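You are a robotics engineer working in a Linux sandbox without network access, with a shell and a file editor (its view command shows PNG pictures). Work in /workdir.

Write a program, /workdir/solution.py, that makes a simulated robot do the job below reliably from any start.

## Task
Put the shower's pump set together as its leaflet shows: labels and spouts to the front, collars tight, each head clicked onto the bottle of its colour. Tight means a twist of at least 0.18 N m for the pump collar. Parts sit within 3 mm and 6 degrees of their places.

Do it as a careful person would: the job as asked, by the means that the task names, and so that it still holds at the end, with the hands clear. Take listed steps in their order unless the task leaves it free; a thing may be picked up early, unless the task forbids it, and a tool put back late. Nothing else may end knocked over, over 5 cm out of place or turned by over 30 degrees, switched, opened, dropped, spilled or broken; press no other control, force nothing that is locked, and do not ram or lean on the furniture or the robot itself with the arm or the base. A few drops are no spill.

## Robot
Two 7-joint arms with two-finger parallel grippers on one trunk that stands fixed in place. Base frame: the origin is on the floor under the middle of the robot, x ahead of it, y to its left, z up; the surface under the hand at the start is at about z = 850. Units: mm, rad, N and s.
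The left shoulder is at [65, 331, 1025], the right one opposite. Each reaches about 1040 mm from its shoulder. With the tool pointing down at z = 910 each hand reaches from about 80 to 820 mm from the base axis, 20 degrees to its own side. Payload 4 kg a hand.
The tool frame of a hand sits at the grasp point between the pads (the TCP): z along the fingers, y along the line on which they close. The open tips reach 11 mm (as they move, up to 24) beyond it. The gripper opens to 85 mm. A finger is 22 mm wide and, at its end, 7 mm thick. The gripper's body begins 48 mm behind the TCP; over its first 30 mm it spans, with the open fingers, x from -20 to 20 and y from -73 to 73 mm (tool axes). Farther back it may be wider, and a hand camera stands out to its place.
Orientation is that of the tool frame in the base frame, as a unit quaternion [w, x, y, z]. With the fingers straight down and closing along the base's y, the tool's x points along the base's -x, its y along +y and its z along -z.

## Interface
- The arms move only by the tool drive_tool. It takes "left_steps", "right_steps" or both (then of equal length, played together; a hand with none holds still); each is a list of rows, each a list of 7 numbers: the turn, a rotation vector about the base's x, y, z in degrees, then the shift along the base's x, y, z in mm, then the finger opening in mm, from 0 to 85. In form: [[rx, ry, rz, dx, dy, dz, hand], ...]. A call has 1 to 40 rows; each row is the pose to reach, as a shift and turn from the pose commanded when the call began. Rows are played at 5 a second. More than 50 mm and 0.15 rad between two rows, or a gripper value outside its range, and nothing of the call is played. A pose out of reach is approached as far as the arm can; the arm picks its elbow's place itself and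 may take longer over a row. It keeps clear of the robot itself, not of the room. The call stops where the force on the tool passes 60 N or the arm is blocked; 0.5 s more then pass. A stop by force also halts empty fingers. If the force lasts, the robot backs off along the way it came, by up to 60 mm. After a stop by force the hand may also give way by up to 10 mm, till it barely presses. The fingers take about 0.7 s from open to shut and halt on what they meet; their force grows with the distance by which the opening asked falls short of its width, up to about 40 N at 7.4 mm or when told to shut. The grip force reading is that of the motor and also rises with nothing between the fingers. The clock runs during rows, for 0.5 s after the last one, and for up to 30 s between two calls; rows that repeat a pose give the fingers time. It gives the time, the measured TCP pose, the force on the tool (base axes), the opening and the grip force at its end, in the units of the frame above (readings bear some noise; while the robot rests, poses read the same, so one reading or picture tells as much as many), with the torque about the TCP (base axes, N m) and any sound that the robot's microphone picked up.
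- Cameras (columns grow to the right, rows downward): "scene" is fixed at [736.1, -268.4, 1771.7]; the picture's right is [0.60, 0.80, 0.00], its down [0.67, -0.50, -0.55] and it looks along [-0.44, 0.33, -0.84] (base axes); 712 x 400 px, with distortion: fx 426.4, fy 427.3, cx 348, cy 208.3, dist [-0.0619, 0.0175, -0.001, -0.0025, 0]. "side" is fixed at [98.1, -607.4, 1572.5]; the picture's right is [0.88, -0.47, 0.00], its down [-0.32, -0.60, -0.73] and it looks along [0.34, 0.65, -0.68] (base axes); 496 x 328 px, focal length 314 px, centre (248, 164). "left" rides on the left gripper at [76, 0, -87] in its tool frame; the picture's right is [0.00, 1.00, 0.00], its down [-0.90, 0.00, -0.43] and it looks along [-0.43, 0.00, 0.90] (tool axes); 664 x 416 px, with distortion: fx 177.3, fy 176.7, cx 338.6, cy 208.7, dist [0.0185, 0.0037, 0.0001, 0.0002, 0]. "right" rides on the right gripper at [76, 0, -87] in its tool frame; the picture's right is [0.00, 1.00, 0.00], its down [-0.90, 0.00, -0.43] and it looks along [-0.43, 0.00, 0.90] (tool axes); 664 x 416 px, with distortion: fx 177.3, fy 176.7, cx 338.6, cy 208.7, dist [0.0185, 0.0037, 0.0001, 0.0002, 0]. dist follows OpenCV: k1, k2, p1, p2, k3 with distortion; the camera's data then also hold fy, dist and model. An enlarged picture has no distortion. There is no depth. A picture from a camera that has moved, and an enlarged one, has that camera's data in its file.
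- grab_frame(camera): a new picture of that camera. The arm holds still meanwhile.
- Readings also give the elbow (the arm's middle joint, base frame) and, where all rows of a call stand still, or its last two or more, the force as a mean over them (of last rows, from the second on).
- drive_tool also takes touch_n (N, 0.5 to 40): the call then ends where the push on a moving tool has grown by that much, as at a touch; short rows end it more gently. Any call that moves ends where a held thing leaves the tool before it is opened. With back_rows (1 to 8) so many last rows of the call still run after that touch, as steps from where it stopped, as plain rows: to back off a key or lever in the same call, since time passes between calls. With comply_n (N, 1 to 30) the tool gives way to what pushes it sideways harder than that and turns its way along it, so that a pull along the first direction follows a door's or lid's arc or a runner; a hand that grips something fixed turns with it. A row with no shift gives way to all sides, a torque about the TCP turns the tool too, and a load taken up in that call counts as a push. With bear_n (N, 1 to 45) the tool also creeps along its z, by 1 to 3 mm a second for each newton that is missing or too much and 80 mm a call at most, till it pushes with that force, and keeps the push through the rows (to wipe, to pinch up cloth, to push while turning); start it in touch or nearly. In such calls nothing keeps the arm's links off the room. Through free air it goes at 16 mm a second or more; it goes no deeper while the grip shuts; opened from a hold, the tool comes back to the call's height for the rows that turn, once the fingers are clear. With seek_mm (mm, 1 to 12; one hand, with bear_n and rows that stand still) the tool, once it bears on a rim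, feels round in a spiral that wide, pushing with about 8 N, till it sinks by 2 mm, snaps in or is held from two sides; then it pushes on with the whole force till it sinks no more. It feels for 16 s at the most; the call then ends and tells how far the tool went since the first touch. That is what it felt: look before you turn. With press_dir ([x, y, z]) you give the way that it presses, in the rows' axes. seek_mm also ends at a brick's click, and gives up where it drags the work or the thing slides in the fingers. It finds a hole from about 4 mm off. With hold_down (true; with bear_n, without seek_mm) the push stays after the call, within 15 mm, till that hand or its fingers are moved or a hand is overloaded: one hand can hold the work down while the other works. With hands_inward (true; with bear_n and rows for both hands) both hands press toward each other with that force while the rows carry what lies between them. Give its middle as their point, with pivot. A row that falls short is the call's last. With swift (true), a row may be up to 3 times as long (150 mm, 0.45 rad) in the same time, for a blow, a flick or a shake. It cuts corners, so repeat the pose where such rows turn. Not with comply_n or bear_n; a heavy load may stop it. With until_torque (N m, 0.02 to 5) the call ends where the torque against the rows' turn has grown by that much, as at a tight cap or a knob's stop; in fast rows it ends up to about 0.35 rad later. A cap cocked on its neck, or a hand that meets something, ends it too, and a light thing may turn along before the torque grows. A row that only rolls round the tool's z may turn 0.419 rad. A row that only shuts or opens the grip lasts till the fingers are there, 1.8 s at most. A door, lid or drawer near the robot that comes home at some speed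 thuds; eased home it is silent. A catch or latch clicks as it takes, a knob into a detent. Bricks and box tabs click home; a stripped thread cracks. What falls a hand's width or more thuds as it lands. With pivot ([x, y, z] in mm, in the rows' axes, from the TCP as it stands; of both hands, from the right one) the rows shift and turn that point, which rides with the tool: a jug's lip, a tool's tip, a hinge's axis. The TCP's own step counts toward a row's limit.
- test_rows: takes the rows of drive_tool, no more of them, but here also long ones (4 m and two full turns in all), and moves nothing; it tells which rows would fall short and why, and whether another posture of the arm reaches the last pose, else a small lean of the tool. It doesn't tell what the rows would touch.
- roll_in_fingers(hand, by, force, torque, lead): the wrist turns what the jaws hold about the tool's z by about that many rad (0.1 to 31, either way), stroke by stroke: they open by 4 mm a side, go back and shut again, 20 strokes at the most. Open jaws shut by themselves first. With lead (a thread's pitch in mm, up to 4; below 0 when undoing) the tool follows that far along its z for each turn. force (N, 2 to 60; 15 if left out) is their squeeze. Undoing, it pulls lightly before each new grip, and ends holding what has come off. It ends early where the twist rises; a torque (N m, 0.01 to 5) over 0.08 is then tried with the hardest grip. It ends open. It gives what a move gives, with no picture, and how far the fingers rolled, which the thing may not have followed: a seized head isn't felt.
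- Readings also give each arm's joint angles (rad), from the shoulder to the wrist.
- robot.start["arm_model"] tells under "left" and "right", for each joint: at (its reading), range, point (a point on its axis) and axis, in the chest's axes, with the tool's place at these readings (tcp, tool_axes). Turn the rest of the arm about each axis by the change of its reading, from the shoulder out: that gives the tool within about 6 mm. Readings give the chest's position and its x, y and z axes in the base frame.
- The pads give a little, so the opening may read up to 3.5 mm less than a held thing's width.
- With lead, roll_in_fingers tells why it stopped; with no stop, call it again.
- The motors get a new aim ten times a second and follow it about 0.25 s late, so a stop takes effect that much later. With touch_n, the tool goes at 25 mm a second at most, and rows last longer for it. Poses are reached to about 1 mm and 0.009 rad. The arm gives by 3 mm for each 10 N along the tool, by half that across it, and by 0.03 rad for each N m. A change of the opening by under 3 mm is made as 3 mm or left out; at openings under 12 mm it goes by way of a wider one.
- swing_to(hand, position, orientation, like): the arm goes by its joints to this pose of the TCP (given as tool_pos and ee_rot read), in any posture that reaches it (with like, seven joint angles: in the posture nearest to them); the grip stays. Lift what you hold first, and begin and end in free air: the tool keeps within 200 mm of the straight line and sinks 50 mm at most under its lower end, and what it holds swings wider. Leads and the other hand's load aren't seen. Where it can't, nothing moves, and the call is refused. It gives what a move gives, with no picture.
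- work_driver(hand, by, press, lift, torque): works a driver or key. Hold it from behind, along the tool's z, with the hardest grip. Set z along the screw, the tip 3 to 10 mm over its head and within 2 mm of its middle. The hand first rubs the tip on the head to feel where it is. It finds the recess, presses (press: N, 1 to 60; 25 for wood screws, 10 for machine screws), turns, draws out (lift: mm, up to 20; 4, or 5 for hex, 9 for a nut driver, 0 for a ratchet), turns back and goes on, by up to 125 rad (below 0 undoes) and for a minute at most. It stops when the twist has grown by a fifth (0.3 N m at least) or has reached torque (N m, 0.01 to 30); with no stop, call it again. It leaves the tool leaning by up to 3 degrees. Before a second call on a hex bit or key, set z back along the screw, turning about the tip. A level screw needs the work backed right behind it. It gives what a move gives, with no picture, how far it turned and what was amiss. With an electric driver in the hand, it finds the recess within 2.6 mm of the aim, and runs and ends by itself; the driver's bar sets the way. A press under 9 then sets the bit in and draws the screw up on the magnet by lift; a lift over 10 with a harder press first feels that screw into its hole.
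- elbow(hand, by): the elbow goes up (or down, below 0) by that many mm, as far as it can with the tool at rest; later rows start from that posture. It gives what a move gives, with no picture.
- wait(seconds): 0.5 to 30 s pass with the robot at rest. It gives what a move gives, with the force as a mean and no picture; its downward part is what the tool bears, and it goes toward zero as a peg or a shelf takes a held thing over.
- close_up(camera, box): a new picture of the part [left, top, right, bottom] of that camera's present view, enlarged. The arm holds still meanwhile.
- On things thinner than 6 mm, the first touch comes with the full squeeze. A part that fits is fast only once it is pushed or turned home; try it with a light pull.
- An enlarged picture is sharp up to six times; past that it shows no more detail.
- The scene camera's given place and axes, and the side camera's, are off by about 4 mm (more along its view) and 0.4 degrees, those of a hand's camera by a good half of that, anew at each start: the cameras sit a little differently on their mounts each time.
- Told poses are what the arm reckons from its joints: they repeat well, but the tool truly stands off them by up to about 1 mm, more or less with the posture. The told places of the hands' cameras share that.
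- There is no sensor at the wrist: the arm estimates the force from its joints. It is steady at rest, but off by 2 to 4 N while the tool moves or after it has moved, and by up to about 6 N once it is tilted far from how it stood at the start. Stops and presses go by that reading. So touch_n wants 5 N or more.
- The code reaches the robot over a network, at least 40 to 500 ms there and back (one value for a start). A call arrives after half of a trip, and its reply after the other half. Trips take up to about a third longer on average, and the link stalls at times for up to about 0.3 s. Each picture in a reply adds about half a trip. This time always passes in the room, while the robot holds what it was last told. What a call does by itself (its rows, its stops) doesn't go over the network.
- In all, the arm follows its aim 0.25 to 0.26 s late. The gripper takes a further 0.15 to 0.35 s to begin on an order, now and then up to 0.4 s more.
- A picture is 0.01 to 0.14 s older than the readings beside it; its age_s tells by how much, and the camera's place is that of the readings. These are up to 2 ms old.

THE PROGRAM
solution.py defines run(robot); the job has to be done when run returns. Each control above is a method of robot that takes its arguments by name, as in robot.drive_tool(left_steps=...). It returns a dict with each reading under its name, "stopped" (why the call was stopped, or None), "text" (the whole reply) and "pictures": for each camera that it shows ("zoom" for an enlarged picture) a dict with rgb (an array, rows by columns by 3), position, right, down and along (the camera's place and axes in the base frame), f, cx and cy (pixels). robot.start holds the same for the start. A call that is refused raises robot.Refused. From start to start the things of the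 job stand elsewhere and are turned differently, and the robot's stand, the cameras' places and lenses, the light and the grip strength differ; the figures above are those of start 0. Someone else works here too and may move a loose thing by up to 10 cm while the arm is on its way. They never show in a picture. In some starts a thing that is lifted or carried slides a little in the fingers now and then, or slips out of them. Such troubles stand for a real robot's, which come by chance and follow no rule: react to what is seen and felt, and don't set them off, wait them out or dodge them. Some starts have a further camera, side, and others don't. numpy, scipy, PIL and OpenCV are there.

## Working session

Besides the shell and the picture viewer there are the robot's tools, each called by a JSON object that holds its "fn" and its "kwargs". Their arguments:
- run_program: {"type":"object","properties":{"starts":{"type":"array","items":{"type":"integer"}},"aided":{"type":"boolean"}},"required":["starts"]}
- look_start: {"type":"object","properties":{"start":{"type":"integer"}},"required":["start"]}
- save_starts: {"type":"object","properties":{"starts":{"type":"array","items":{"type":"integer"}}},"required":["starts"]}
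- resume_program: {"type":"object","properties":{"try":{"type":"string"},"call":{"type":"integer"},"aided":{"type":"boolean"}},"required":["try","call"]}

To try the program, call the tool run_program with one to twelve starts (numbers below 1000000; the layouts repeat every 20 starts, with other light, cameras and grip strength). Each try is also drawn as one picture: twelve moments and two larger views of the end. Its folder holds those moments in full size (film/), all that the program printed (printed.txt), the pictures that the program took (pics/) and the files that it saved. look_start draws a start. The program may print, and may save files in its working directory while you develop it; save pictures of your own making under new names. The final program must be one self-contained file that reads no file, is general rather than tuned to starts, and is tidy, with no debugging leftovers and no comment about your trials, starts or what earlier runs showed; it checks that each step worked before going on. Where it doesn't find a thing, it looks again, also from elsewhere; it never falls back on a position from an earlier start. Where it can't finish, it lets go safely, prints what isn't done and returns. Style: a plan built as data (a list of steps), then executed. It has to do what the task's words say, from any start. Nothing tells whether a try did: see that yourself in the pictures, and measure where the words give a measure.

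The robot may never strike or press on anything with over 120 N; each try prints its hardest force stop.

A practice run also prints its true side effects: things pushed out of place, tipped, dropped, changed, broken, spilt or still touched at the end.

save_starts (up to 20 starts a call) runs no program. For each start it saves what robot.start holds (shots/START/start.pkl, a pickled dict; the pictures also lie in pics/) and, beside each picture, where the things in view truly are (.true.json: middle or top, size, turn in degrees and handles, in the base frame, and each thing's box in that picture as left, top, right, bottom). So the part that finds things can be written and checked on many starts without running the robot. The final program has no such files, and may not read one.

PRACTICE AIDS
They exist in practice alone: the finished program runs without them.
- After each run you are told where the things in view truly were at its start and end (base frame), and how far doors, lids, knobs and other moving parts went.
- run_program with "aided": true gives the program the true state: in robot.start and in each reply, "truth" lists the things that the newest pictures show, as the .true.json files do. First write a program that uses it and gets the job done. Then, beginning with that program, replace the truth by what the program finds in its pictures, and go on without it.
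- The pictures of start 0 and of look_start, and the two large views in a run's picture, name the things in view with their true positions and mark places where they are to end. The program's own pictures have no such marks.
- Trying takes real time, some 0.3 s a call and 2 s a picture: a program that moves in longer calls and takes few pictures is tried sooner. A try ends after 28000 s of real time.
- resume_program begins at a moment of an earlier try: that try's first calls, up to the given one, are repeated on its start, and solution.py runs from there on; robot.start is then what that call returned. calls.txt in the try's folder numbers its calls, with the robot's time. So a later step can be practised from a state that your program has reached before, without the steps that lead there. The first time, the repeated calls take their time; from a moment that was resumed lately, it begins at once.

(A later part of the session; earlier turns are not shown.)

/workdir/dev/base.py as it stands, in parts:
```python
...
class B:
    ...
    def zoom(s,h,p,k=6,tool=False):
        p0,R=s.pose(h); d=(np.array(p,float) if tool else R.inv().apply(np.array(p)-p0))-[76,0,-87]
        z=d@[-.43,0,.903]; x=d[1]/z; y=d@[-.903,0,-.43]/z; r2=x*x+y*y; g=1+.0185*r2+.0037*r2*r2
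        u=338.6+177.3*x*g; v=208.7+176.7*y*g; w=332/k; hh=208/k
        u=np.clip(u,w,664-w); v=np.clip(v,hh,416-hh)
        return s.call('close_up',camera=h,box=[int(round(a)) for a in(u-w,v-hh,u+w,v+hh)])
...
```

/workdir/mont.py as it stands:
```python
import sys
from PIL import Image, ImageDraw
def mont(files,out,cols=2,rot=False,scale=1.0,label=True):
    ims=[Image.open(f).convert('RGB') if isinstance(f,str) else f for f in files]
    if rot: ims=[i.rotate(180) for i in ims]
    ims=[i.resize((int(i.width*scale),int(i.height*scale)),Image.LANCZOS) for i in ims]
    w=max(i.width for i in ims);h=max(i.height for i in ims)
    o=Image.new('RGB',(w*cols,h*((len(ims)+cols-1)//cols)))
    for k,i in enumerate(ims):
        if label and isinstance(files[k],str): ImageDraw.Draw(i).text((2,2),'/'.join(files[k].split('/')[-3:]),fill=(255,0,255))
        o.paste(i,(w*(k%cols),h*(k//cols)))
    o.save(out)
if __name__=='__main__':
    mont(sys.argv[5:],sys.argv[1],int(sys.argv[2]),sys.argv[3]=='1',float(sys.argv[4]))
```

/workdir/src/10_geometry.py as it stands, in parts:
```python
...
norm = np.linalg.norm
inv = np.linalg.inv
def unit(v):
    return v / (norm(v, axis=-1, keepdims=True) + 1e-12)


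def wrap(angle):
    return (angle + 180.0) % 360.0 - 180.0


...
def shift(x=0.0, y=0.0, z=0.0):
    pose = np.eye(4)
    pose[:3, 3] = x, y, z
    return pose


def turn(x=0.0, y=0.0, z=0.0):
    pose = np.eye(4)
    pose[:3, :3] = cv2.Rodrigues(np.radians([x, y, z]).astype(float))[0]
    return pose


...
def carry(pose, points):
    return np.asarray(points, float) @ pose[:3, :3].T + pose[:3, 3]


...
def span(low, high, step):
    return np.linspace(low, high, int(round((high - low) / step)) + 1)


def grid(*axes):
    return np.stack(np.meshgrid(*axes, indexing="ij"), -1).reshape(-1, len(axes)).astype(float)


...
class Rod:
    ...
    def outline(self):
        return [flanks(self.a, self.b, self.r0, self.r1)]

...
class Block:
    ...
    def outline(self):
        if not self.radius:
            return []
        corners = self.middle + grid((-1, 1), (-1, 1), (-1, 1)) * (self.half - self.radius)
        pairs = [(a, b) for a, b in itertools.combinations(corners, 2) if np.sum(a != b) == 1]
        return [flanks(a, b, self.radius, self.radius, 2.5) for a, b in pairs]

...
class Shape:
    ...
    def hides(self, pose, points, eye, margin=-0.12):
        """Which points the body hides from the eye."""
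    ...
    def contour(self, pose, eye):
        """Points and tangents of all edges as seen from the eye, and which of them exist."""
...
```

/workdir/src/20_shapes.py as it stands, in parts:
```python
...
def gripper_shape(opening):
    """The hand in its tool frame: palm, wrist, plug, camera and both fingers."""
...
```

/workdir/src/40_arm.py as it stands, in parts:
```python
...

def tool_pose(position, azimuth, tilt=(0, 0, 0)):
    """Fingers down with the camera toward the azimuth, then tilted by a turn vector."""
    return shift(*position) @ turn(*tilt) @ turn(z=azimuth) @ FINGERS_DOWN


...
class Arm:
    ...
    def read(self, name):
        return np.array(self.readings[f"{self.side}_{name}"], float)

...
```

{"fn": "run_program", "kwargs": {"starts": [4,6,7,9,10,11,12,13], "aided": true}}

```text
start 4: the program ran to its end; ended at 76 s after 54 calls; force stops 0; side effects: none; picture: runs/008_start4/film.png
truly, at the start (base frame, mm): shower caddy base middle [396.0, -57.0, 872.0], turned -45.0 degrees; pump barrel middle [401.0, 149.0, 910.0], turned -90.0 degrees; pump spring middle [534.0, -337.0, 861.0], turned 41.0 degrees; pump piston middle [314.0, -438.0, 877.0], turned -62.0 degrees; empty shampoo bottle middle [482.0, 240.0, 912.0], turned -90.0 degrees; pump barrel middle [400.0, 212.0, 910.0], turned -90.0 degrees; pump spring middle [456.0, -222.0, 861.0], turned 137.0 degrees; pump piston middle [346.0, -249.0, 877.0], turned -141.0 degrees; empty conditioner bottle middle [482.0, 326.0, 912.0], turned -90.0 degrees; pump barrel middle [401.0, 275.0, 910.0], turned -90.0 degrees; pump spring middle [506.0, -448.0, 866.0], turned -99.0 degrees; pump piston middle [369.0, -425.0, 877.0], turned -55.0 degrees;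 empty body wash bottle middle [482.0, 154.0, 912.0], turned -90.0 degrees; refill funnel middle [283.0, 163.0, 883.0], turned -15.0 degrees; bottle brush middle [322.0, 260.0, 908.0], turned -90.0 degrees; pump collar middle [413.0, -255.0, 865.0], turned 31.0 degrees
truly, at the end (base frame, mm): shower caddy base middle [396.0, -57.0, 872.0], turned -45.0 degrees; pump barrel middle [401.0, 149.0, 910.0], turned -90.0 degrees; pump spring middle [534.0, -337.0, 861.0], turned 41.0 degrees; pump piston middle [314.0, -438.0, 877.0], turned -62.0 degrees; empty shampoo bottle middle [482.0, 240.0, 912.0], turned -90.0 degrees; pump barrel middle [400.0, 212.0, 910.0], turned -90.0 degrees; pump spring middle [456.0, -222.0, 861.0], turned 137.0 degrees; pump piston middle [346.0, -249.0, 877.0], turned -141.0 degrees; empty conditioner bottle middle [482.0, 326.0, 912.0], turned -90.0 degrees; pump barrel middle [401.0, 275.0, 910.0], turned -90.0 degrees; pump spring middle [506.0, -448.0, 866.0], turned -99.0 degrees; pump piston middle [369.0, -425.0, 877.0], turned -55.0 degrees; empty body wash bottle middle [482.0, 154.0, 912.0], turned -90.0 degrees; refill funnel middle [283.0, 163.0, 883.0], turned -15.0 degrees; bottle brush middle [322.0, 260.0, 908.0], turned -90.0 degrees; pump collar middle [413.0, -255.0, 865.0], turned 31.0 degrees

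start 6: the program ran to its end; ended at 69 s after 54 calls; force stops 0; side effects: none; picture: runs/008_start6/film.png
truly, at the start (base frame, mm): shower caddy base middle [396.0, -24.0, 872.0], turned -161.0 degrees; pump barrel middle [401.0, 149.0, 910.0], turned -90.0 degrees; pump spring middle [307.0, -306.0, 866.0], turned -179.0 degrees; pump piston middle [332.0, -474.0, 877.0], turned 83.0 degrees; empty shampoo bottle middle [482.0, 240.0, 912.0], turned -90.0 degrees; pump barrel middle [400.0, 212.0, 910.0], turned -90.0 degrees; pump spring middle [369.0, -221.0, 861.0], turned 21.0 degrees; pump piston middle [437.0, -454.0, 877.0], turned -104.0 degrees; empty conditioner bottle middle [467.0, 321.0, 912.0], turned -31.0 degrees; pump barrel middle [401.0, 275.0, 910.0], turned -90.0 degrees; pump spring middle [490.0, -386.0, 866.0], turned -140.0 degrees; pump piston middle [285.0, -471.0, 877.0], turned -66.0 degrees; empty body wash bottle middle [482.0, 154.0, 912.0], turned -90.0 degrees; refill funnel middle [321.0, 146.0, 883.0], turned -52.0 degrees; bottle brush middle [322.0, 260.0, 908.0], turned -90.0 degrees; pump collar middle [414.0, -270.0, 865.0], turned -90.0 degrees
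truly, at the end (base frame, mm): shower caddy base middle [396.0, -24.0, 872.0], turned -161.0 degrees; pump barrel middle [401.0, 149.0, 910.0], turned -90.0 degrees; pump spring middle [307.0, -306.0, 866.0], turned -179.0 degrees; pump piston middle [332.0, -474.0, 877.0], turned 83.0 degrees; empty shampoo bottle middle [482.0, 240.0, 912.0], turned -90.0 degrees; pump barrel middle [400.0, 212.0, 910.0], turned -90.0 degrees; pump spring middle [369.0, -221.0, 861.0], turned 21.0 degrees; pump piston middle [437.0, -454.0, 877.0], turned -104.0 degrees; empty conditioner bottle middle [467.0, 321.0, 912.0], turned -31.0 degrees; pump barrel middle [401.0, 275.0, 910.0], turned -90.0 degrees; pump spring middle [490.0, -386.0, 866.0], turned -140.0 degrees; pump piston middle [285.0, -471.0, 877.0], turned -66.0 degrees; empty body wash bottle middle [482.0, 154.0, 912.0], turned -90.0 degrees; refill funnel middle [321.0, 146.0, 883.0], turned -52.0 degrees; bottle brush middle [322.0, 260.0, 908.0], turned -90.0 degrees; pump collar middle [414.0, -270.0, 865.0], turned -90.0 degrees

start 7: the program ran to its end; ended at 80 s after 53 calls; force stops 0; side effects: none; picture: runs/008_start7/film.png
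truly, at the start (base frame, mm): shower caddy base middle [375.0, 54.0, 872.0], turned 56.0 degrees; pump barrel middle [351.0, 249.0, 910.0], turned -90.0 degrees; pump spring middle [301.0, -256.0, 866.0], turned -90.0 degrees; pump piston middle [271.0, -322.0, 877.0], turned 28.0 degrees; empty shampoo bottle middle [432.0, 340.0, 912.0], turned -90.0 degrees; pump barrel middle [350.0, 311.0, 910.0], turned -90.0 degrees; pump spring middle [327.0, -120.0, 861.0], turned 87.0 degrees; pump piston middle [277.0, -388.0, 877.0], turned 143.0 degrees; empty conditioner bottle middle [432.0, 426.0, 912.0], turned -90.0 degrees; pump barrel middle [351.0, 375.0, 910.0], turned -90.0 degrees; pump spring middle [277.0, -226.0, 866.0], turned 129.0 degrees; pump piston middle [292.0, -352.0, 877.0], turned -48.0 degrees; empty body wash bottle middle [432.0, 254.0, 912.0], turned -90.0 degrees; refill funnel middle [206.0, 203.0, 878.0], turned -48.0 degrees; bottle brush middle [272.0, 360.0, 908.0], turned -90.0 degrees; pump collar middle [361.0, -180.0, 865.0], turned -88.0 degrees
truly, at the end (base frame, mm): shower caddy base middle [375.0, 54.0, 872.0], turned 56.0 degrees; pump barrel middle [351.0, 249.0, 910.0], turned -90.0 degrees; pump spring middle [301.0, -256.0, 866.0], turned -90.0 degrees; pump piston middle [271.0, -322.0, 877.0], turned 28.0 degrees; empty shampoo bottle middle [432.0, 340.0, 912.0], turned -90.0 degrees; pump barrel middle [350.0, 311.0, 910.0], turned -90.0 degrees; pump spring middle [327.0, -120.0, 861.0], turned 87.0 degrees; pump piston middle [277.0, -388.0, 877.0], turned 143.0 degrees; empty conditioner bottle middle [432.0, 426.0, 912.0], turned -90.0 degrees; pump barrel middle [351.0, 375.0, 910.0], turned -90.0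 degrees; pump spring middle [277.0, -226.0, 866.0], turned 129.0 degrees; pump piston middle [292.0, -352.0, 877.0], turned -48.0 degrees; empty body wash bottle middle [432.0, 254.0, 912.0], turned -90.0 degrees; refill funnel middle [206.0, 203.0, 878.0], turned -48.0 degrees; bottle brush middle [272.0, 360.0, 908.0], turned -90.0 degrees; pump collar middle [361.0, -180.0, 865.0], turned -88.0 degrees

start 9: the program ran to its end; ended at 71 s after 54 calls; force stops 0; side effects: none; picture: runs/008_start9/film.png
truly, at the start (base frame, mm): shower caddy base middle [381.0, -3.0, 872.0], turned 78.0 degrees; pump barrel middle [351.0, 199.0, 910.0], turned -90.0 degrees; pump spring middle [243.0, -181.0, 861.0], turned 167.0 degrees; pump piston middle [322.0, -389.0, 877.0], turned 67.0 degrees; empty shampoo bottle middle [439.0, 303.0, 912.0], turned 99.0 degrees; pump barrel middle [350.0, 261.0, 910.0], turned -90.0 degrees; pump spring middle [287.0, -346.0, 866.0], turned -35.0 degrees; pump piston middle [216.0, -350.0, 872.0], turned -1.0 degrees; empty conditioner bottle middle [432.0, 376.0, 912.0], turned -90.0 degrees; pump barrel middle [351.0, 324.0, 910.0], turned -90.0 degrees; pump spring middle [461.0, -427.0, 866.0], turned 161.0 degrees; pump piston middle [296.0, -401.0, 877.0], turned -171.0 degrees; empty body wash bottle middle [432.0, 204.0, 912.0], turned -90.0 degrees; refill funnel middle [205.0, 194.0, 878.0], turned -83.0 degrees; bottle brush middle [272.0, 310.0, 908.0], turned -90.0 degrees; pump collar middle [369.0, -243.0, 865.0], turned -88.0 degrees
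truly, at the end (base frame, mm): shower caddy base middle [381.0, -3.0, 872.0], turned 78.0 degrees; pump barrel middle [351.0, 199.0, 910.0], turned -90.0 degrees; pump spring middle [243.0, -181.0, 861.0], turned 167.0 degrees; pump piston middle [322.0, -389.0, 877.0], turned 67.0 degrees; empty shampoo bottle middle [439.0, 303.0, 912.0], turned 99.0 degrees; pump barrel middle [350.0, 261.0, 910.0], turned -90.0 degrees; pump spring middle [287.0, -346.0, 866.0], turned -35.0 degrees; pump piston middle [216.0, -350.0, 872.0], turned -1.0 degrees; empty conditioner bottle middle [432.0, 376.0, 912.0], turned -90.0 degrees; pump barrel middle [351.0, 324.0, 910.0], turned -90.0 degrees; pump spring middle [461.0, -427.0, 866.0], turned 161.0 degrees; pump piston middle [296.0, -401.0, 877.0], turned -171.0 degrees; empty body wash bottle middle [432.0, 204.0, 912.0], turned -90.0 degrees; refill funnel middle [205.0, 194.0, 878.0], turned -83.0 degrees; bottle brush middle [272.0, 310.0, 908.0], turned -90.0 degrees; pump collar middle [369.0, -243.0, 865.0], turned -88.0 degrees

start 10: the program ran to its end; ended at 65 s after 54 calls; force stops 0; side effects: none; picture: runs/008_start10/film.png
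truly, at the start (base frame, mm): shower caddy base middle [416.0, -26.0, 872.0], turned 168.0 degrees; pump barrel middle [401.0, 149.0, 910.0], turned -90.0 degrees; pump spring middle [335.0, -295.0, 866.0], turned -72.0 degrees; pump piston middle [333.0, -473.0, 877.0], turned 50.0 degrees; empty shampoo bottle middle [471.0, 225.0, 912.0], turned -109.0 degrees; pump barrel middle [400.0, 212.0, 910.0], turned -90.0 degrees; pump spring middle [288.0, -385.0, 866.0], turned -56.0 degrees; pump piston middle [292.0, -319.0, 877.0], turned 45.0 degrees; empty conditioner bottle middle [482.0, 326.0, 912.0], turned -90.0 degrees; pump barrel middle [401.0, 274.0, 910.0], turned -90.0 degrees; pump spring middle [533.0, -316.0, 861.0], turned -61.0 degrees; pump piston middle [368.0, -436.0, 877.0], turned -141.0 degrees; empty body wash bottle middle [482.0, 154.0, 912.0], turned -90.0 degrees; refill funnel middle [255.0, 184.0, 878.0], turned -23.0 degrees; bottle brush middle [322.0, 260.0, 908.0], turned -90.0 degrees; pump collar middle [414.0, -270.0, 865.0], turned -90.0 degrees
truly, at the end (base frame, mm): shower caddy base middle [416.0, -26.0, 872.0], turned 168.0 degrees; pump barrel middle [401.0, 149.0, 910.0], turned -90.0 degrees; pump spring middle [335.0, -295.0, 866.0], turned -72.0 degrees; pump piston middle [333.0, -473.0, 877.0], turned 50.0 degrees; empty shampoo bottle middle [471.0, 225.0, 912.0], turned -109.0 degrees; pump barrel middle [400.0, 212.0, 910.0], turned -90.0 degrees; pump spring middle [288.0, -385.0, 866.0], turned -56.0 degrees; pump piston middle [292.0, -319.0, 877.0], turned 45.0 degrees; empty conditioner bottle middle [482.0, 326.0, 912.0], turned -90.0 degrees; pump barrel middle [401.0, 274.0, 910.0], turned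 -90.0 degrees; pump spring middle [533.0, -316.0, 861.0], turned -61.0 degrees; pump piston middle [368.0, -436.0, 877.0], turned -141.0 degrees; empty body wash bottle middle [482.0, 154.0, 912.0], turned -90.0 degrees; refill funnel middle [255.0, 184.0, 878.0], turned -23.0 degrees; bottle brush middle [322.0, 260.0, 908.0], turned -90.0 degrees; pump collar middle [414.0, -270.0, 865.0], turned -90.0 degrees

start 11: the program ran to its end; ended at 66 s after 53 calls; force stops 0; side effects: none; picture: runs/008_start11/film.png
truly, at the start (base frame, mm): shower caddy base middle [401.0, 51.0, 872.0], turned 162.0 degrees; pump barrel middle [401.0, 299.0, 910.0], turned -90.0 degrees; pump spring middle [397.0, -331.0, 866.0], turned 39.0 degrees; pump piston middle [442.0, -297.0, 877.0], turned -27.0 degrees; empty shampoo bottle middle [469.0, 384.0, 912.0], turned -63.0 degrees; pump barrel middle [400.0, 361.0, 910.0], turned -90.0 degrees; pump spring middle [523.0, -73.0, 861.0], turned -98.0 degrees; pump piston middle [267.0, -71.0, 872.0], turned 59.0 degrees; empty conditioner bottle middle [482.0, 476.0, 912.0], turned -90.0 degrees; pump barrel middle [401.0, 424.0, 910.0], turned -90.0 degrees; pump spring middle [315.0, -326.0, 866.0], turned 128.0 degrees; pump piston middle [333.0, -129.0, 877.0], turned -110.0 degrees; empty body wash bottle middle [482.0, 304.0, 912.0], turned -90.0 degrees; refill funnel middle [367.0, 199.0, 878.0], turned -133.0 degrees; bottle brush middle [322.0, 410.0, 908.0], turned -90.0 degrees; pump collar middle [423.0, -120.0, 865.0], turned -90.0 degrees
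truly, at the end (base frame, mm): shower caddy base middle [401.0, 51.0, 872.0], turned 162.0 degrees; pump barrel middle [401.0, 299.0, 910.0], turned -90.0 degrees; pump spring middle [397.0, -331.0, 866.0], turned 39.0 degrees; pump piston middle [442.0, -297.0, 877.0], turned -27.0 degrees; empty shampoo bottle middle [469.0, 384.0, 912.0], turned -63.0 degrees; pump barrel middle [400.0, 361.0, 910.0], turned -90.0 degrees; pump spring middle [523.0, -73.0, 861.0], turned -98.0 degrees; pump piston middle [267.0, -71.0, 872.0], turned 59.0 degrees; empty conditioner bottle middle [482.0, 476.0, 912.0], turned -90.0 degrees; pump barrel middle [401.0, 424.0, 910.0], turned -90.0 degrees; pump spring middle [315.0, -326.0, 866.0], turned 128.0 degrees; pump piston middle [333.0, -129.0, 877.0], turned -110.0 degrees; empty body wash bottle middle [482.0, 304.0, 912.0], turned -90.0 degrees; refill funnel middle [367.0, 199.0, 878.0], turned -133.0 degrees; bottle brush middle [322.0, 410.0, 908.0], turned -90.0 degrees; pump collar middle [423.0, -120.0, 865.0], turned -90.0 degrees

start 12: the program ran to its end; ended at 72 s after 54 calls; force stops 0; side effects: none; picture: runs/008_start12/film.png
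truly, at the start (base frame, mm): shower caddy base middle [409.0, -40.0, 872.0], turned -95.0 degrees; pump barrel middle [399.0, 160.0, 910.0], turned -90.0 degrees; pump spring middle [295.0, -298.0, 866.0], turned 9.0 degrees; pump piston middle [393.0, -222.0, 872.0], turned 34.0 degrees; empty shampoo bottle middle [480.0, 252.0, 912.0], turned -90.0 degrees; pump barrel middle [399.0, 222.0, 910.0], turned -90.0 degrees; pump spring middle [519.0, -221.0, 861.0], turned 124.0 degrees; pump piston middle [470.0, -253.0, 877.0], turned -176.0 degrees; empty conditioner bottle middle [479.0, 338.0, 912.0], turned -90.0 degrees; pump barrel middle [399.0, 286.0, 910.0], turned -90.0 degrees; pump spring middle [313.0, -441.0, 866.0], turned -118.0 degrees; pump piston middle [421.0, -480.0, 877.0], turned -112.0 degrees; empty body wash bottle middle [480.0, 166.0, 912.0], turned -90.0 degrees; refill funnel middle [275.0, 54.0, 878.0], turned 151.0 degrees; bottle brush middle [320.0, 271.0, 908.0], turned -90.0 degrees; pump collar middle [414.0, -270.0, 865.0], turned -90.0 degrees
truly, at the end (base frame, mm): shower caddy base middle [409.0, -40.0, 872.0], turned -95.0 degrees; pump barrel middle [399.0, 160.0, 910.0], turned -90.0 degrees; pump spring middle [295.0, -298.0, 866.0], turned 9.0 degrees; pump piston middle [393.0, -222.0, 872.0], turned 34.0 degrees; empty shampoo bottle middle [480.0, 252.0, 912.0], turned -90.0 degrees; pump barrel middle [399.0, 222.0, 910.0], turned -90.0 degrees; pump spring middle [519.0, -221.0, 861.0], turned 124.0 degrees; pump piston middle [470.0, -253.0, 877.0], turned -176.0 degrees; empty conditioner bottle middle [479.0, 338.0, 912.0], turned -90.0 degrees; pump barrel middle [399.0, 286.0, 910.0], turned -90.0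 degrees; pump spring middle [313.0, -441.0, 866.0], turned -118.0 degrees; pump piston middle [421.0, -480.0, 877.0], turned -112.0 degrees; empty body wash bottle middle [480.0, 166.0, 912.0], turned -90.0 degrees; refill funnel middle [275.0, 54.0, 878.0], turned 151.0 degrees; bottle brush middle [320.0, 271.0, 908.0], turned -90.0 degrees; pump collar middle [414.0, -270.0, 865.0], turned -90.0 degrees

start 13: the program ran to its end; ended at 77 s after 54 calls; force stops 0; side effects: none; picture: runs/008_start13/film.png
truly, at the start (base frame, mm): shower caddy base middle [393.0, -119.0, 872.0], turned 78.0 degrees; pump barrel middle [351.0, 99.0, 910.0], turned -90.0 degrees; pump spring middle [309.0, -514.0, 866.0], turned 84.0 degrees; pump piston middle [443.0, -289.0, 877.0], turned -81.0 degrees; empty shampoo bottle middle [432.0, 190.0, 912.0], turned -90.0 degrees; pump barrel middle [350.0, 161.0, 910.0], turned -90.0 degrees; pump spring middle [482.0, -398.0, 861.0], turned 12.0 degrees; pump piston middle [449.0, -501.0, 877.0], turned 155.0 degrees; empty conditioner bottle middle [432.0, 276.0, 912.0], turned -90.0 degrees; pump barrel middle [351.0, 225.0, 910.0], turned -90.0 degrees; pump spring middle [388.0, -517.0, 866.0], turned -6.0 degrees; pump piston middle [279.0, -529.0, 877.0], turned 179.0 degrees; empty body wash bottle middle [432.0, 104.0, 912.0], turned -90.0 degrees; refill funnel middle [248.0, -47.0, 878.0], turned 88.0 degrees; bottle brush middle [272.0, 210.0, 908.0], turned -90.0 degrees; pump collar middle [363.0, -335.0, 865.0], turned -105.0 degrees
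truly, at the end (base frame, mm): shower caddy base middle [393.0, -119.0, 872.0], turned 78.0 degrees; pump barrel middle [351.0, 99.0, 910.0], turned -90.0 degrees; pump spring middle [309.0, -514.0, 866.0], turned 84.0 degrees; pump piston middle [443.0, -289.0, 877.0], turned -81.0 degrees; empty shampoo bottle middle [432.0, 190.0, 912.0], turned -90.0 degrees; pump barrel middle [350.0, 161.0, 910.0], turned -90.0 degrees; pump spring middle [482.0, -398.0, 861.0], turned 12.0 degrees; pump piston middle [449.0, -501.0, 877.0], turned 155.0 degrees; empty conditioner bottle middle [432.0, 276.0, 912.0], turned -90.0 degrees; pump barrel middle [351.0, 225.0, 910.0], turned -90.0 degrees; pump spring middle [388.0, -517.0, 866.0], turned -6.0 degrees; pump piston middle [279.0, -529.0, 877.0], turned 179.0 degrees; empty body wash bottle middle [432.0, 104.0, 912.0], turned -90.0 degrees; refill funnel middle [248.0, -47.0, 878.0], turned 88.0 degrees; bottle brush middle [272.0, 210.0, 908.0], turned -90.0 degrees; pump collar middle [363.0, -335.0, 865.0], turned -105.0 degrees
```

```bash
cd /workdir && rm -f v/*.png && python - <<'E'
import glob
from mont import mont
f=[]
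for r in sorted(glob.glob('runs/00[78]_*')):
    z=sorted(glob.glob(r+'/pics/*zoom.png')); f+=[z[0],z[2]]
mont(f,'v/a.png',4,False,.6)
E
```

```text
(no output)
```

View /workdir/v/a.png

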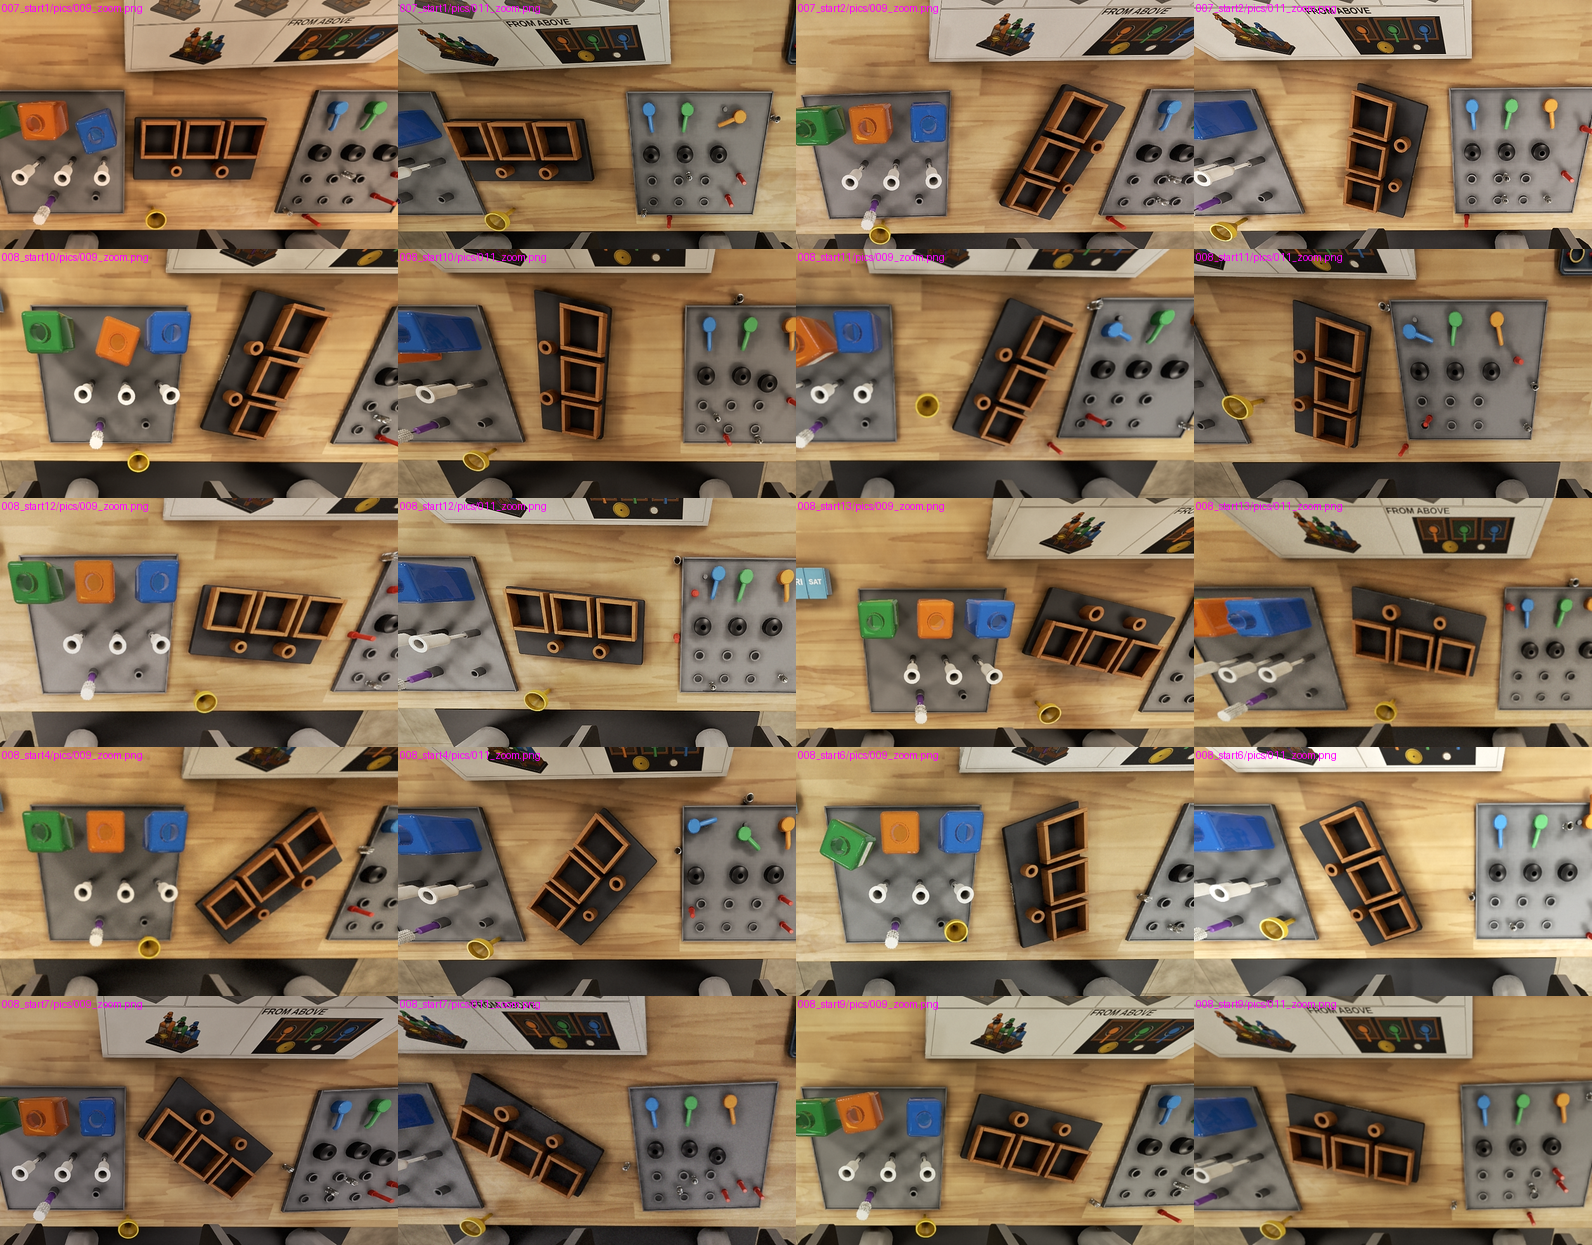

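```bash
cd /workdir && cat > src/30_vision.py <<'E'
# ---------------------------------------------------------------------------
# Pictures, and how shapes are fitted to them.
# ---------------------------------------------------------------------------

EDGE_DIRECTIONS = 8


def picture_pose(picture):
    pose = shift(*picture["position"])
    axes = np.array([picture["right"], picture["down"], picture["along"]]).T
    pose[:3, :3] = Rotation.from_matrix(axes).as_matrix()
    return pose


def sample(image, pixels):
    column, row = np.moveaxis(np.rint(pixels).astype(int), -1, 0)
    return image[np.clip(row, 0, image.shape[0] - 1), np.clip(column, 0, image.shape[1] - 1)]


class Camera:
    """A hand camera: its mount as told and as measured, and its white balance."""

    def __init__(self, told):
        self.told = self.mount = told
        self.gains = np.ones(3, np.float32)


class View:
    """A close-up, with the pose and the opening that the hand had then."""

    def __init__(self, picture, camera, tool, opening):
        self.rgb, self.focus = np.asarray(picture["rgb"], np.uint8), float(picture["f"])
        self.centre = np.array([picture["cx"], picture["cy"]]) - 0.5
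        self.camera, self.tool = camera, tool
        self.hand = gripper_shape(round(float(np.clip(opening, 0, 85.5)), 1))

    @property
    def pose(self):
        return self.tool @ self.camera.mount

    @property
    def eye(self):
        return self.pose[:3, 3]

    def pixels(self, seen):
        return seen[..., :2] / np.maximum(seen[..., 2:], 1.0) * self.focus + self.centre

    def project(self, points):
        return self.pixels(carry(inv(self.pose), points))

    def scale(self, point):
        """Pixels per mm at the point."""
        return self.focus / max(carry(inv(self.pose), point)[2], 1.0)

    def frames(self, pixels):
        return np.all((pixels > 3) & (pixels < np.array(self.rgb.shape[1::-1]) - 4), -1)

    @functools.lru_cache(maxsize=10)
    def slopes(self):
        image = cv2.GaussianBlur(np.sqrt(self.rgb.astype(np.float32) + 8) * 20, (0, 0), 1.0)
        return cv2.Sobel(image, -1, 1, 0) / 8, cv2.Sobel(image, -1, 0, 1) / 8

    @functools.lru_cache(maxsize=10)
    def edge_gaps(self):
        """For each pixel and direction, the distance to the nearest edge that runs that way."""
        gx, gy = self.slopes()
        xx, yy, xy = (gx * gx).sum(2), (gy * gy).sum(2), (gx * gy).sum(2)
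        angle, strength = 0.5 * np.arctan2(2 * xy, xx - yy), 50 * np.sqrt(xx + yy)
        dx, dy = (np.int16(strength * part(angle)) for part in (np.cos, np.sin))
        edges = cv2.Canny(dx, dy, 110, 220, L2gradient=True) > 0
        ways = np.arange(EDGE_DIRECTIONS, dtype=np.float32) * np.float32(np.pi / EDGE_DIRECTIONS)
        blanks = [np.uint8(~(edges & (abs(np.cos(angle - way)) > 0.93))) for way in ways]
        return np.dstack([cv2.distanceTransform(blank, cv2.DIST_L2, 3).clip(0, 99) for blank in blanks])


class Outline:
    """Those edges of a shape that one view shows, and their matches in the picture."""

    def __init__(self, view, shape, pose, others=()):
        points, tangents, shown = shape.contour(pose, view.eye)
        shown &= view.frames(view.project(points))
        hand = [] if shape is view.hand else [(view.hand, view.tool)]
        for body, place in [*hand, *others]:
            shown[shown] = ~body.hides(place, points[shown], view.eye, 0.3)
        shown[shown] = ~shape.hides(pose, points[shown], view.eye)
        self.view, self.count = view, int(shown.sum())
        self.points, self.tangents = carry(inv(pose), points[shown]), tangents[shown] @ pose[:3, :3]

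    def trace(self, seen):
        """Pixels and normals of the edges, for a pose of the shape in the camera's frame."""
        pixels = self.view.pixels(carry(seen, self.points))
        way = unit(self.view.pixels(carry(seen, self.points + 0.1 * self.tangents)) - pixels)
        return pixels, way[:, ::-1] * (-1, 1)

    def agreement(self, pose, shifts, slack):
        """For each shift of the pose, how many samples lie within the slack (mm) of an edge."""
        normals = self.trace(inv(self.view.pose) @ pose)[1]
        way = np.rint(np.arctan2(normals[:, 1], normals[:, 0]) / np.pi * EDGE_DIRECTIONS).astype(int)
        pixels = self.view.project(carry(pose, self.points) + shifts[:, None])
        gaps = self.view.edge_gaps()
        column, row = np.moveaxis(np.clip(np.rint(pixels), 0, np.array(gaps.shape[1::-1]) - 1).astype(int), -1, 0)
        reach = max(1.5, slack * self.view.scale(pose[:3, 3]))
        return np.exp(-0.5 * (gaps[row, column, way % EDGE_DIRECTIONS] / reach) ** 2).sum(1)

    def match(self, seen, reach):
        """Looks for an edge on either side of each sample, up to that many pixels away."""
        pixels, self.normals = self.trace(seen)
        steps = np.arange(-reach - 1, reach + 1.1, 0.5)
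        probes = np.float32(pixels[:, None] + self.normals[:, None] * steps[:, None])
        gx, gy = (cv2.remap(slope, probes, None, cv2.INTER_LINEAR) for slope in self.view.slopes())
        nx, ny = self.normals[:, None, :1], self.normals[:, None, 1:]
        across, along = norm(gx * nx + gy * ny, axis=2), norm(gy * nx - gx * ny, axis=2)
        here = across[:, 2:-2]
        peaks = (here > across[:, 1:-3]) & (here >= across[:, 3:-1]) & (here > np.maximum(1.5, 2 * along[:, 2:-2]))
        merit = peaks * np.sqrt(here) * np.exp(-2 * (steps[2:-2] / reach) ** 2)
        each, best = np.arange(self.count), merit.argmax(1) + 2
        before, at, after = (across[each, best + k] for k in (-2, 0, 2))
        offsets = steps[best] + np.clip(0.5 * (before - after) / (before - 2 * at + after - 1e-9), -0.5, 0.5)
        self.matches, self.matched = pixels + self.normals * offsets[:, None], merit.max(1) > 0

    def misses(self, seen):
        pixels = self.view.pixels(carry(seen, self.points))
        return np.sum((pixels - self.matches) * self.normals, 1)[self.matched]


def fit(outlines, seen_at, spread, reaches=(8, 5, 3, 3)):
    """The changes that lay the outlines onto their pictures' edges.

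    seen_at gives, for a vector of changes, each shape's pose in its camera's frame;
    spread tells how large each change is expected to be.
    """
    spread = np.asarray(spread, float)
    axes = np.diag(spread)[spread > 0]
    shown = [index for index, outline in enumerate(outlines) if outline.count]
    amounts = np.zeros(len(axes))

    def misses(amounts):
        poses = seen_at(amounts @ axes)
        return np.concatenate([[], *(outlines[index].misses(poses[index]) for index in shown)])

    for reach in reaches:
        poses = seen_at(amounts @ axes)
        for index in shown:
            outlines[index].match(poses[index], reach)
        now, step = misses(amounts), np.zeros(len(axes))
        slopes = np.array([(misses(amounts + 1e-4 * way) - now) / 1e-4 for way in np.eye(len(axes))])
        for _ in range(8):
            weights = 0.25 / (1 + ((now + step @ slopes) / (reach / 4)) ** 2) ** 2
            weighted = slopes * weights
            step = -np.linalg.solve(weighted @ slopes.T + np.eye(len(axes)), weighted @ now + amounts)
        amounts = amounts + step
    return amounts @ axes


def nudged(pose, change, pivot=(0, 0, 0)):
    """The pose shifted and turned in its parent's axes, about a point of its own."""
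    centre = carry(pose, pivot)
    return shift(*(centre + change[:3])) @ turn(*change[3:6]) @ shift(*-centre) @ pose


def support(outlines, pose):
    """The share of the outlines that lies on edges of the pictures."""
    hits = sum(outline.agreement(pose, np.zeros((1, 3)), 0.4)[0] for outline in outlines if outline.count)
    return hits / max(12, sum(outline.count for outline in outlines))


def slide_onto_edges(outlines, pose, shifts, slack):
    votes = sum(outline.agreement(pose, shifts, slack) for outline in outlines if outline.count)
    return shift(*shifts[np.argmax(votes - 1e-3 * norm(shifts, axis=1))]) @ pose


E
cat > dev/lib.py <<'E'
import sys,glob,pickle,json,time,os
sys.path.insert(0,'/workdir')
from PIL import Image
from mont import mont
exec(compile(''.join(open(f).read() for f in sorted(glob.glob('/workdir/src/*.py'))),'ALL','exec'))
np.set_printoptions(precision=2,suppress=True,linewidth=200)
def load(run):
    log=pickle.load(open(run+'/log.pkl','rb')); files=sorted(glob.glob(run+'/pics/*zoom.png'),key=lambda f:int(os.path.basename(f).split('_')[0])); R=dict(log[0][2]); cams={}
    def pose(h):
        p=shift(*R[h+'_tool_pos']); p[:3,:3]=Rotation.from_quat(np.roll(R[h+'_ee_rot'],-1)).as_matrix(); return p
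    for h in('left','right'): cams[h]=Camera(inv(pose(h))@picture_pose(R['pictures'][h]))
    V=[];truth=R.get('truth')
    for i,e in enumerate(log[1:],1):
        n,a,r=e[:3]; R.update(r)
        if n=='close_up':
            p=dict(r['pictures']['zoom']); p['rgb']=np.array(Image.open(files[len(V)]).convert('RGB')); h=a['camera']
            if h not in cams: V.append(None); continue
            t=picture_pose(p)@inv(cams[h].told); t[:3,3]=R[h+'_tool_pos']; v=View(p,cams[h],t,R[h+'_opening']); v.side=h; v.call=i; v.opening=R[h+'_opening']; v.truth=r.get('truth'); v.file=files[len(V)]; V.append(v)
    return V,cams,truth
def draw(v,items,size=330,crop=True,pad=15):
    """items: list of (shape,pose[,others])"""
    U=[v.project(carry(it[1],Outline(v,*it).points)) for it in items]; uv=np.vstack(U)
    if not len(uv): return Image.new('RGB',(size,size))
    if crop:
        lo,hi=uv.min(0)-pad,uv.max(0)+pad; c=(lo+hi)/2; k=size/max(hi-lo); M=np.array([[k,0,size/2-k*c[0]],[0,k,size/2-k*c[1]]]); im=cv2.warpAffine(v.rgb,M,(size,size),flags=cv2.INTER_CUBIC)
    else: k=1; M=np.eye(3)[:2]; im=v.rgb.copy()
    for u,col in zip(U,itertools.cycle([(0,255,255),(255,0,255),(255,255,0)])):
        for p in u*k+M[:,2]: im[int(round(p[1])),int(round(p[0]))]=col
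    return Image.fromarray(im)
SURVEYS=sorted(glob.glob('/workdir/runs/00[78]_*'))
E
cat > dev/t1.py <<'E'
from lib import *
# colour statistics
import colorsys
for run in SURVEYS:
    V,cams,T=load(run); P={}
    for t in T: P.setdefault(t['name'],[]).append(np.array(t['centre']))
    br=P['bottle brush'][0]; out=run[-8:]
    for side,idx,tc in(('left',[0,1],br+(78,-20,0)),('right',[2,3],br+(78,-620,0))):
        pts=grid(span(-100,100,8),span(-100,100,8),[0])+(tc[0],tc[1],855)
        c=np.vstack([sample(V[i].rgb,V[i].project(pts)[V[i].frames(V[i].project(pts))]) for i in idx]).astype(float)
        s=1-c.min(1)/(c.max(1)+1e-6); g=np.median(c[s<.35],0); cams[side].gains=np.float32(120/g); out+=f' {g}'
    print(out)
    def hsv(views,pts):
        c=np.vstack([sample(v.rgb,v.project(pts)[v.frames(v.project(pts))])*v.camera.gains for v in views]); h=cv2.cvtColor(np.float32(c[None]/255),cv2.COLOR_RGB2HSV)[0]; h[:,0]=wrap(h[:,0]-100)+100
        m=np.median(h,0); return '%3d %.2f %.2f'%tuple(m)
    L=V[10:16];R=V[22:28]; d=grid([-1,0,1],[-1,0,1],[0])
    print('   wood',hsv(V[:1],d*10+(br[0]+220,br[1]-230,850)),hsv(V[2:3],d*10+(br[0]+220,br[1]-430,850)),'| or',hsv(L,d*18+P['empty shampoo bottle'][0]+(0,0,43)),hsv(L,d*18+P['empty shampoo bottle'][0]-(0,0,43)),'| gr',hsv(L,d*18+P['empty conditioner bottle'][0]),'| bl',hsv(L,d*18+P['empty body wash bottle'][0]),'| fu',hsv(L,d*8+P['refill funnel'][0]+(0,0,20)),'| pi',hsv(R,d+P['pump piston'][0]),'| co',hsv(R,d*8+P['pump collar'][0]),'| ba',hsv(L,d*5+P['pump barrel'][0]+(0,0,30)),'| oh',hsv(R,d*3+(br[0]+174,br[1]-660,875)))
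E
cd dev && python t1.py
```

```text
7_start1 [114.  97.  86.] [117.  111.5 104. ]
   wood  32 0.58 0.47  31 0.55 0.49 | or  27 0.85 0.76  27 0.83 0.64 | gr 121 0.59 0.38 | bl 218 0.74 0.57 | fu  39 0.93 0.44 | pi   6 0.87 0.56 | co  24 0.05 0.17 | ba  59 0.08 0.72 | oh 123 0.01 0.49
7_start2 [119. 110. 105.] [142. 135. 129.]
   wood  30 0.53 0.57  30 0.51 0.57 | or  28 0.82 0.72  24 0.77 0.66 | gr 123 0.54 0.35 | bl 219 0.72 0.50 | fu  40 0.87 0.53 | pi   7 0.85 0.49 | co  13 0.05 0.18 | ba 147 0.03 0.76 | oh  39 0.66 0.84
_start10 [113. 103.  93.] [125. 114. 103.]
   wood  31 0.53 0.62  31 0.52 0.50 | or  28 0.81 0.93  21 0.69 0.75 | gr 123 0.52 0.43 | bl 220 0.71 0.66 | fu  41 0.92 0.53 | pi   5 0.80 0.58 | co  32 0.07 0.20 | ba 165 0.05 0.90 | oh  33 0.69 0.80
_start11 [106. 102.  97.] [113. 107. 101.]
   wood  30 0.53 0.59  30 0.54 0.52 | or  26 0.84 0.74  23 0.82 0.62 | gr 125 0.55 0.37 | bl 220 0.69 0.47 | fu  39 0.92 0.49 | pi   5 0.78 0.45 | co  21 0.05 0.19 | ba  49 0.05 0.73 | oh  26 0.72 0.41
_start12 [139. 129. 121.] [145. 138. 131.]
   wood  35 0.48 0.58  32 0.49 0.51 | or  29 0.81 0.64  26 0.76 0.59 | gr 124 0.49 0.44 | bl 218 0.64 0.52 | fu  41 0.86 0.50 | pi   8 0.78 0.63 | co  20 0.05 0.24 | ba 193 0.07 0.76 | oh  25 0.05 0.51
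_start13 [104.  97.  86.] [138. 129. 116.]
   wood  29 0.54 0.52  31 0.52 0.47 | or  29 0.81 0.87  28 0.81 0.74 | gr 122 0.57 0.40 | bl 220 0.71 0.58 | fu  36 0.92 0.35 | pi   5 0.79 0.48 | co  32 0.11 0.15 | ba  47 0.08 0.76 | oh  22 0.05 0.40
8_start4 [103.  95.  83.] [126. 119. 111.]
   wood  31 0.58 0.58  31 0.54 0.43 | or  27 0.81 0.86  25 0.76 0.71 | gr 124 0.54 0.48 | bl 219 0.73 0.68 | fu  40 0.88 0.61 | pi   4 0.80 0.62 | co  26 0.04 0.18 | ba  64 0.04 0.87 | oh  37 0.66 0.83
8_start6 [123.  122.5 116. ] [161.  161.  156.5]
   wood  30 0.52 0.58  34 0.46 0.63 | or  29 0.79 0.80  20 0.76 0.79 | gr 127 0.51 0.55 | bl 219 0.65 0.60 | fu  40 0.91 0.49 | pi   5 0.77 0.56 | co  20 0.03 0.17 | ba  33 0.02 0.77 | oh  23 0.03 0.35
8_start7 [99. 93. 92.] [109. 104. 105.]
   wood  30 0.57 0.45  31 0.53 0.54 | or  24 0.86 0.77  24 0.80 0.77 | gr 122 0.58 0.36 | bl 220 0.71 0.53 | fu  40 0.87 0.58 | pi   5 0.81 0.59 | co  28 0.05 0.18 | ba  91 0.04 0.91 | oh  26 0.60 0.42
8_start9 [118. 113. 102.] [121. 115. 104.]
   wood  31 0.52 0.54  31 0.51 0.54 | or  27 0.81 0.79  20 0.78 0.64 | gr 124 0.57 0.42 | bl 219 0.72 0.61 | fu  41 0.83 0.59 | pi   5 0.79 0.55 | co  25 0.06 0.20 | ba 164 0.08 0.87 | oh  43 0.01 0.47
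```

```bash
cd /workdir && rm -f v/*.png && cat > dev/t2.py <<'E'
from lib import *
ims=[]
for run in SURVEYS:
    V,cams,T=load(run)
    for t in T:
        if t['name']=='pump spring':
            c=np.array(t['centre']); k=0
            for pair in((22,23),(24,25),(26,27)):
                v=min((V[i] for i in pair),key=lambda v:abs(v.project(c)[1]-207)); uv=v.project(c); s=v.scale(c); k=100/(44*s)
                ims.append(Image.fromarray(cv2.warpAffine(v.rgb,np.array([[k,0,50-k*uv[0]],[0,k,50-k*uv[1]]]),(100,100),flags=cv2.INTER_CUBIC)))
mont(ims,'../v/a.png',15)
E
cd dev && python t2.py
```

```text
(no output)
```

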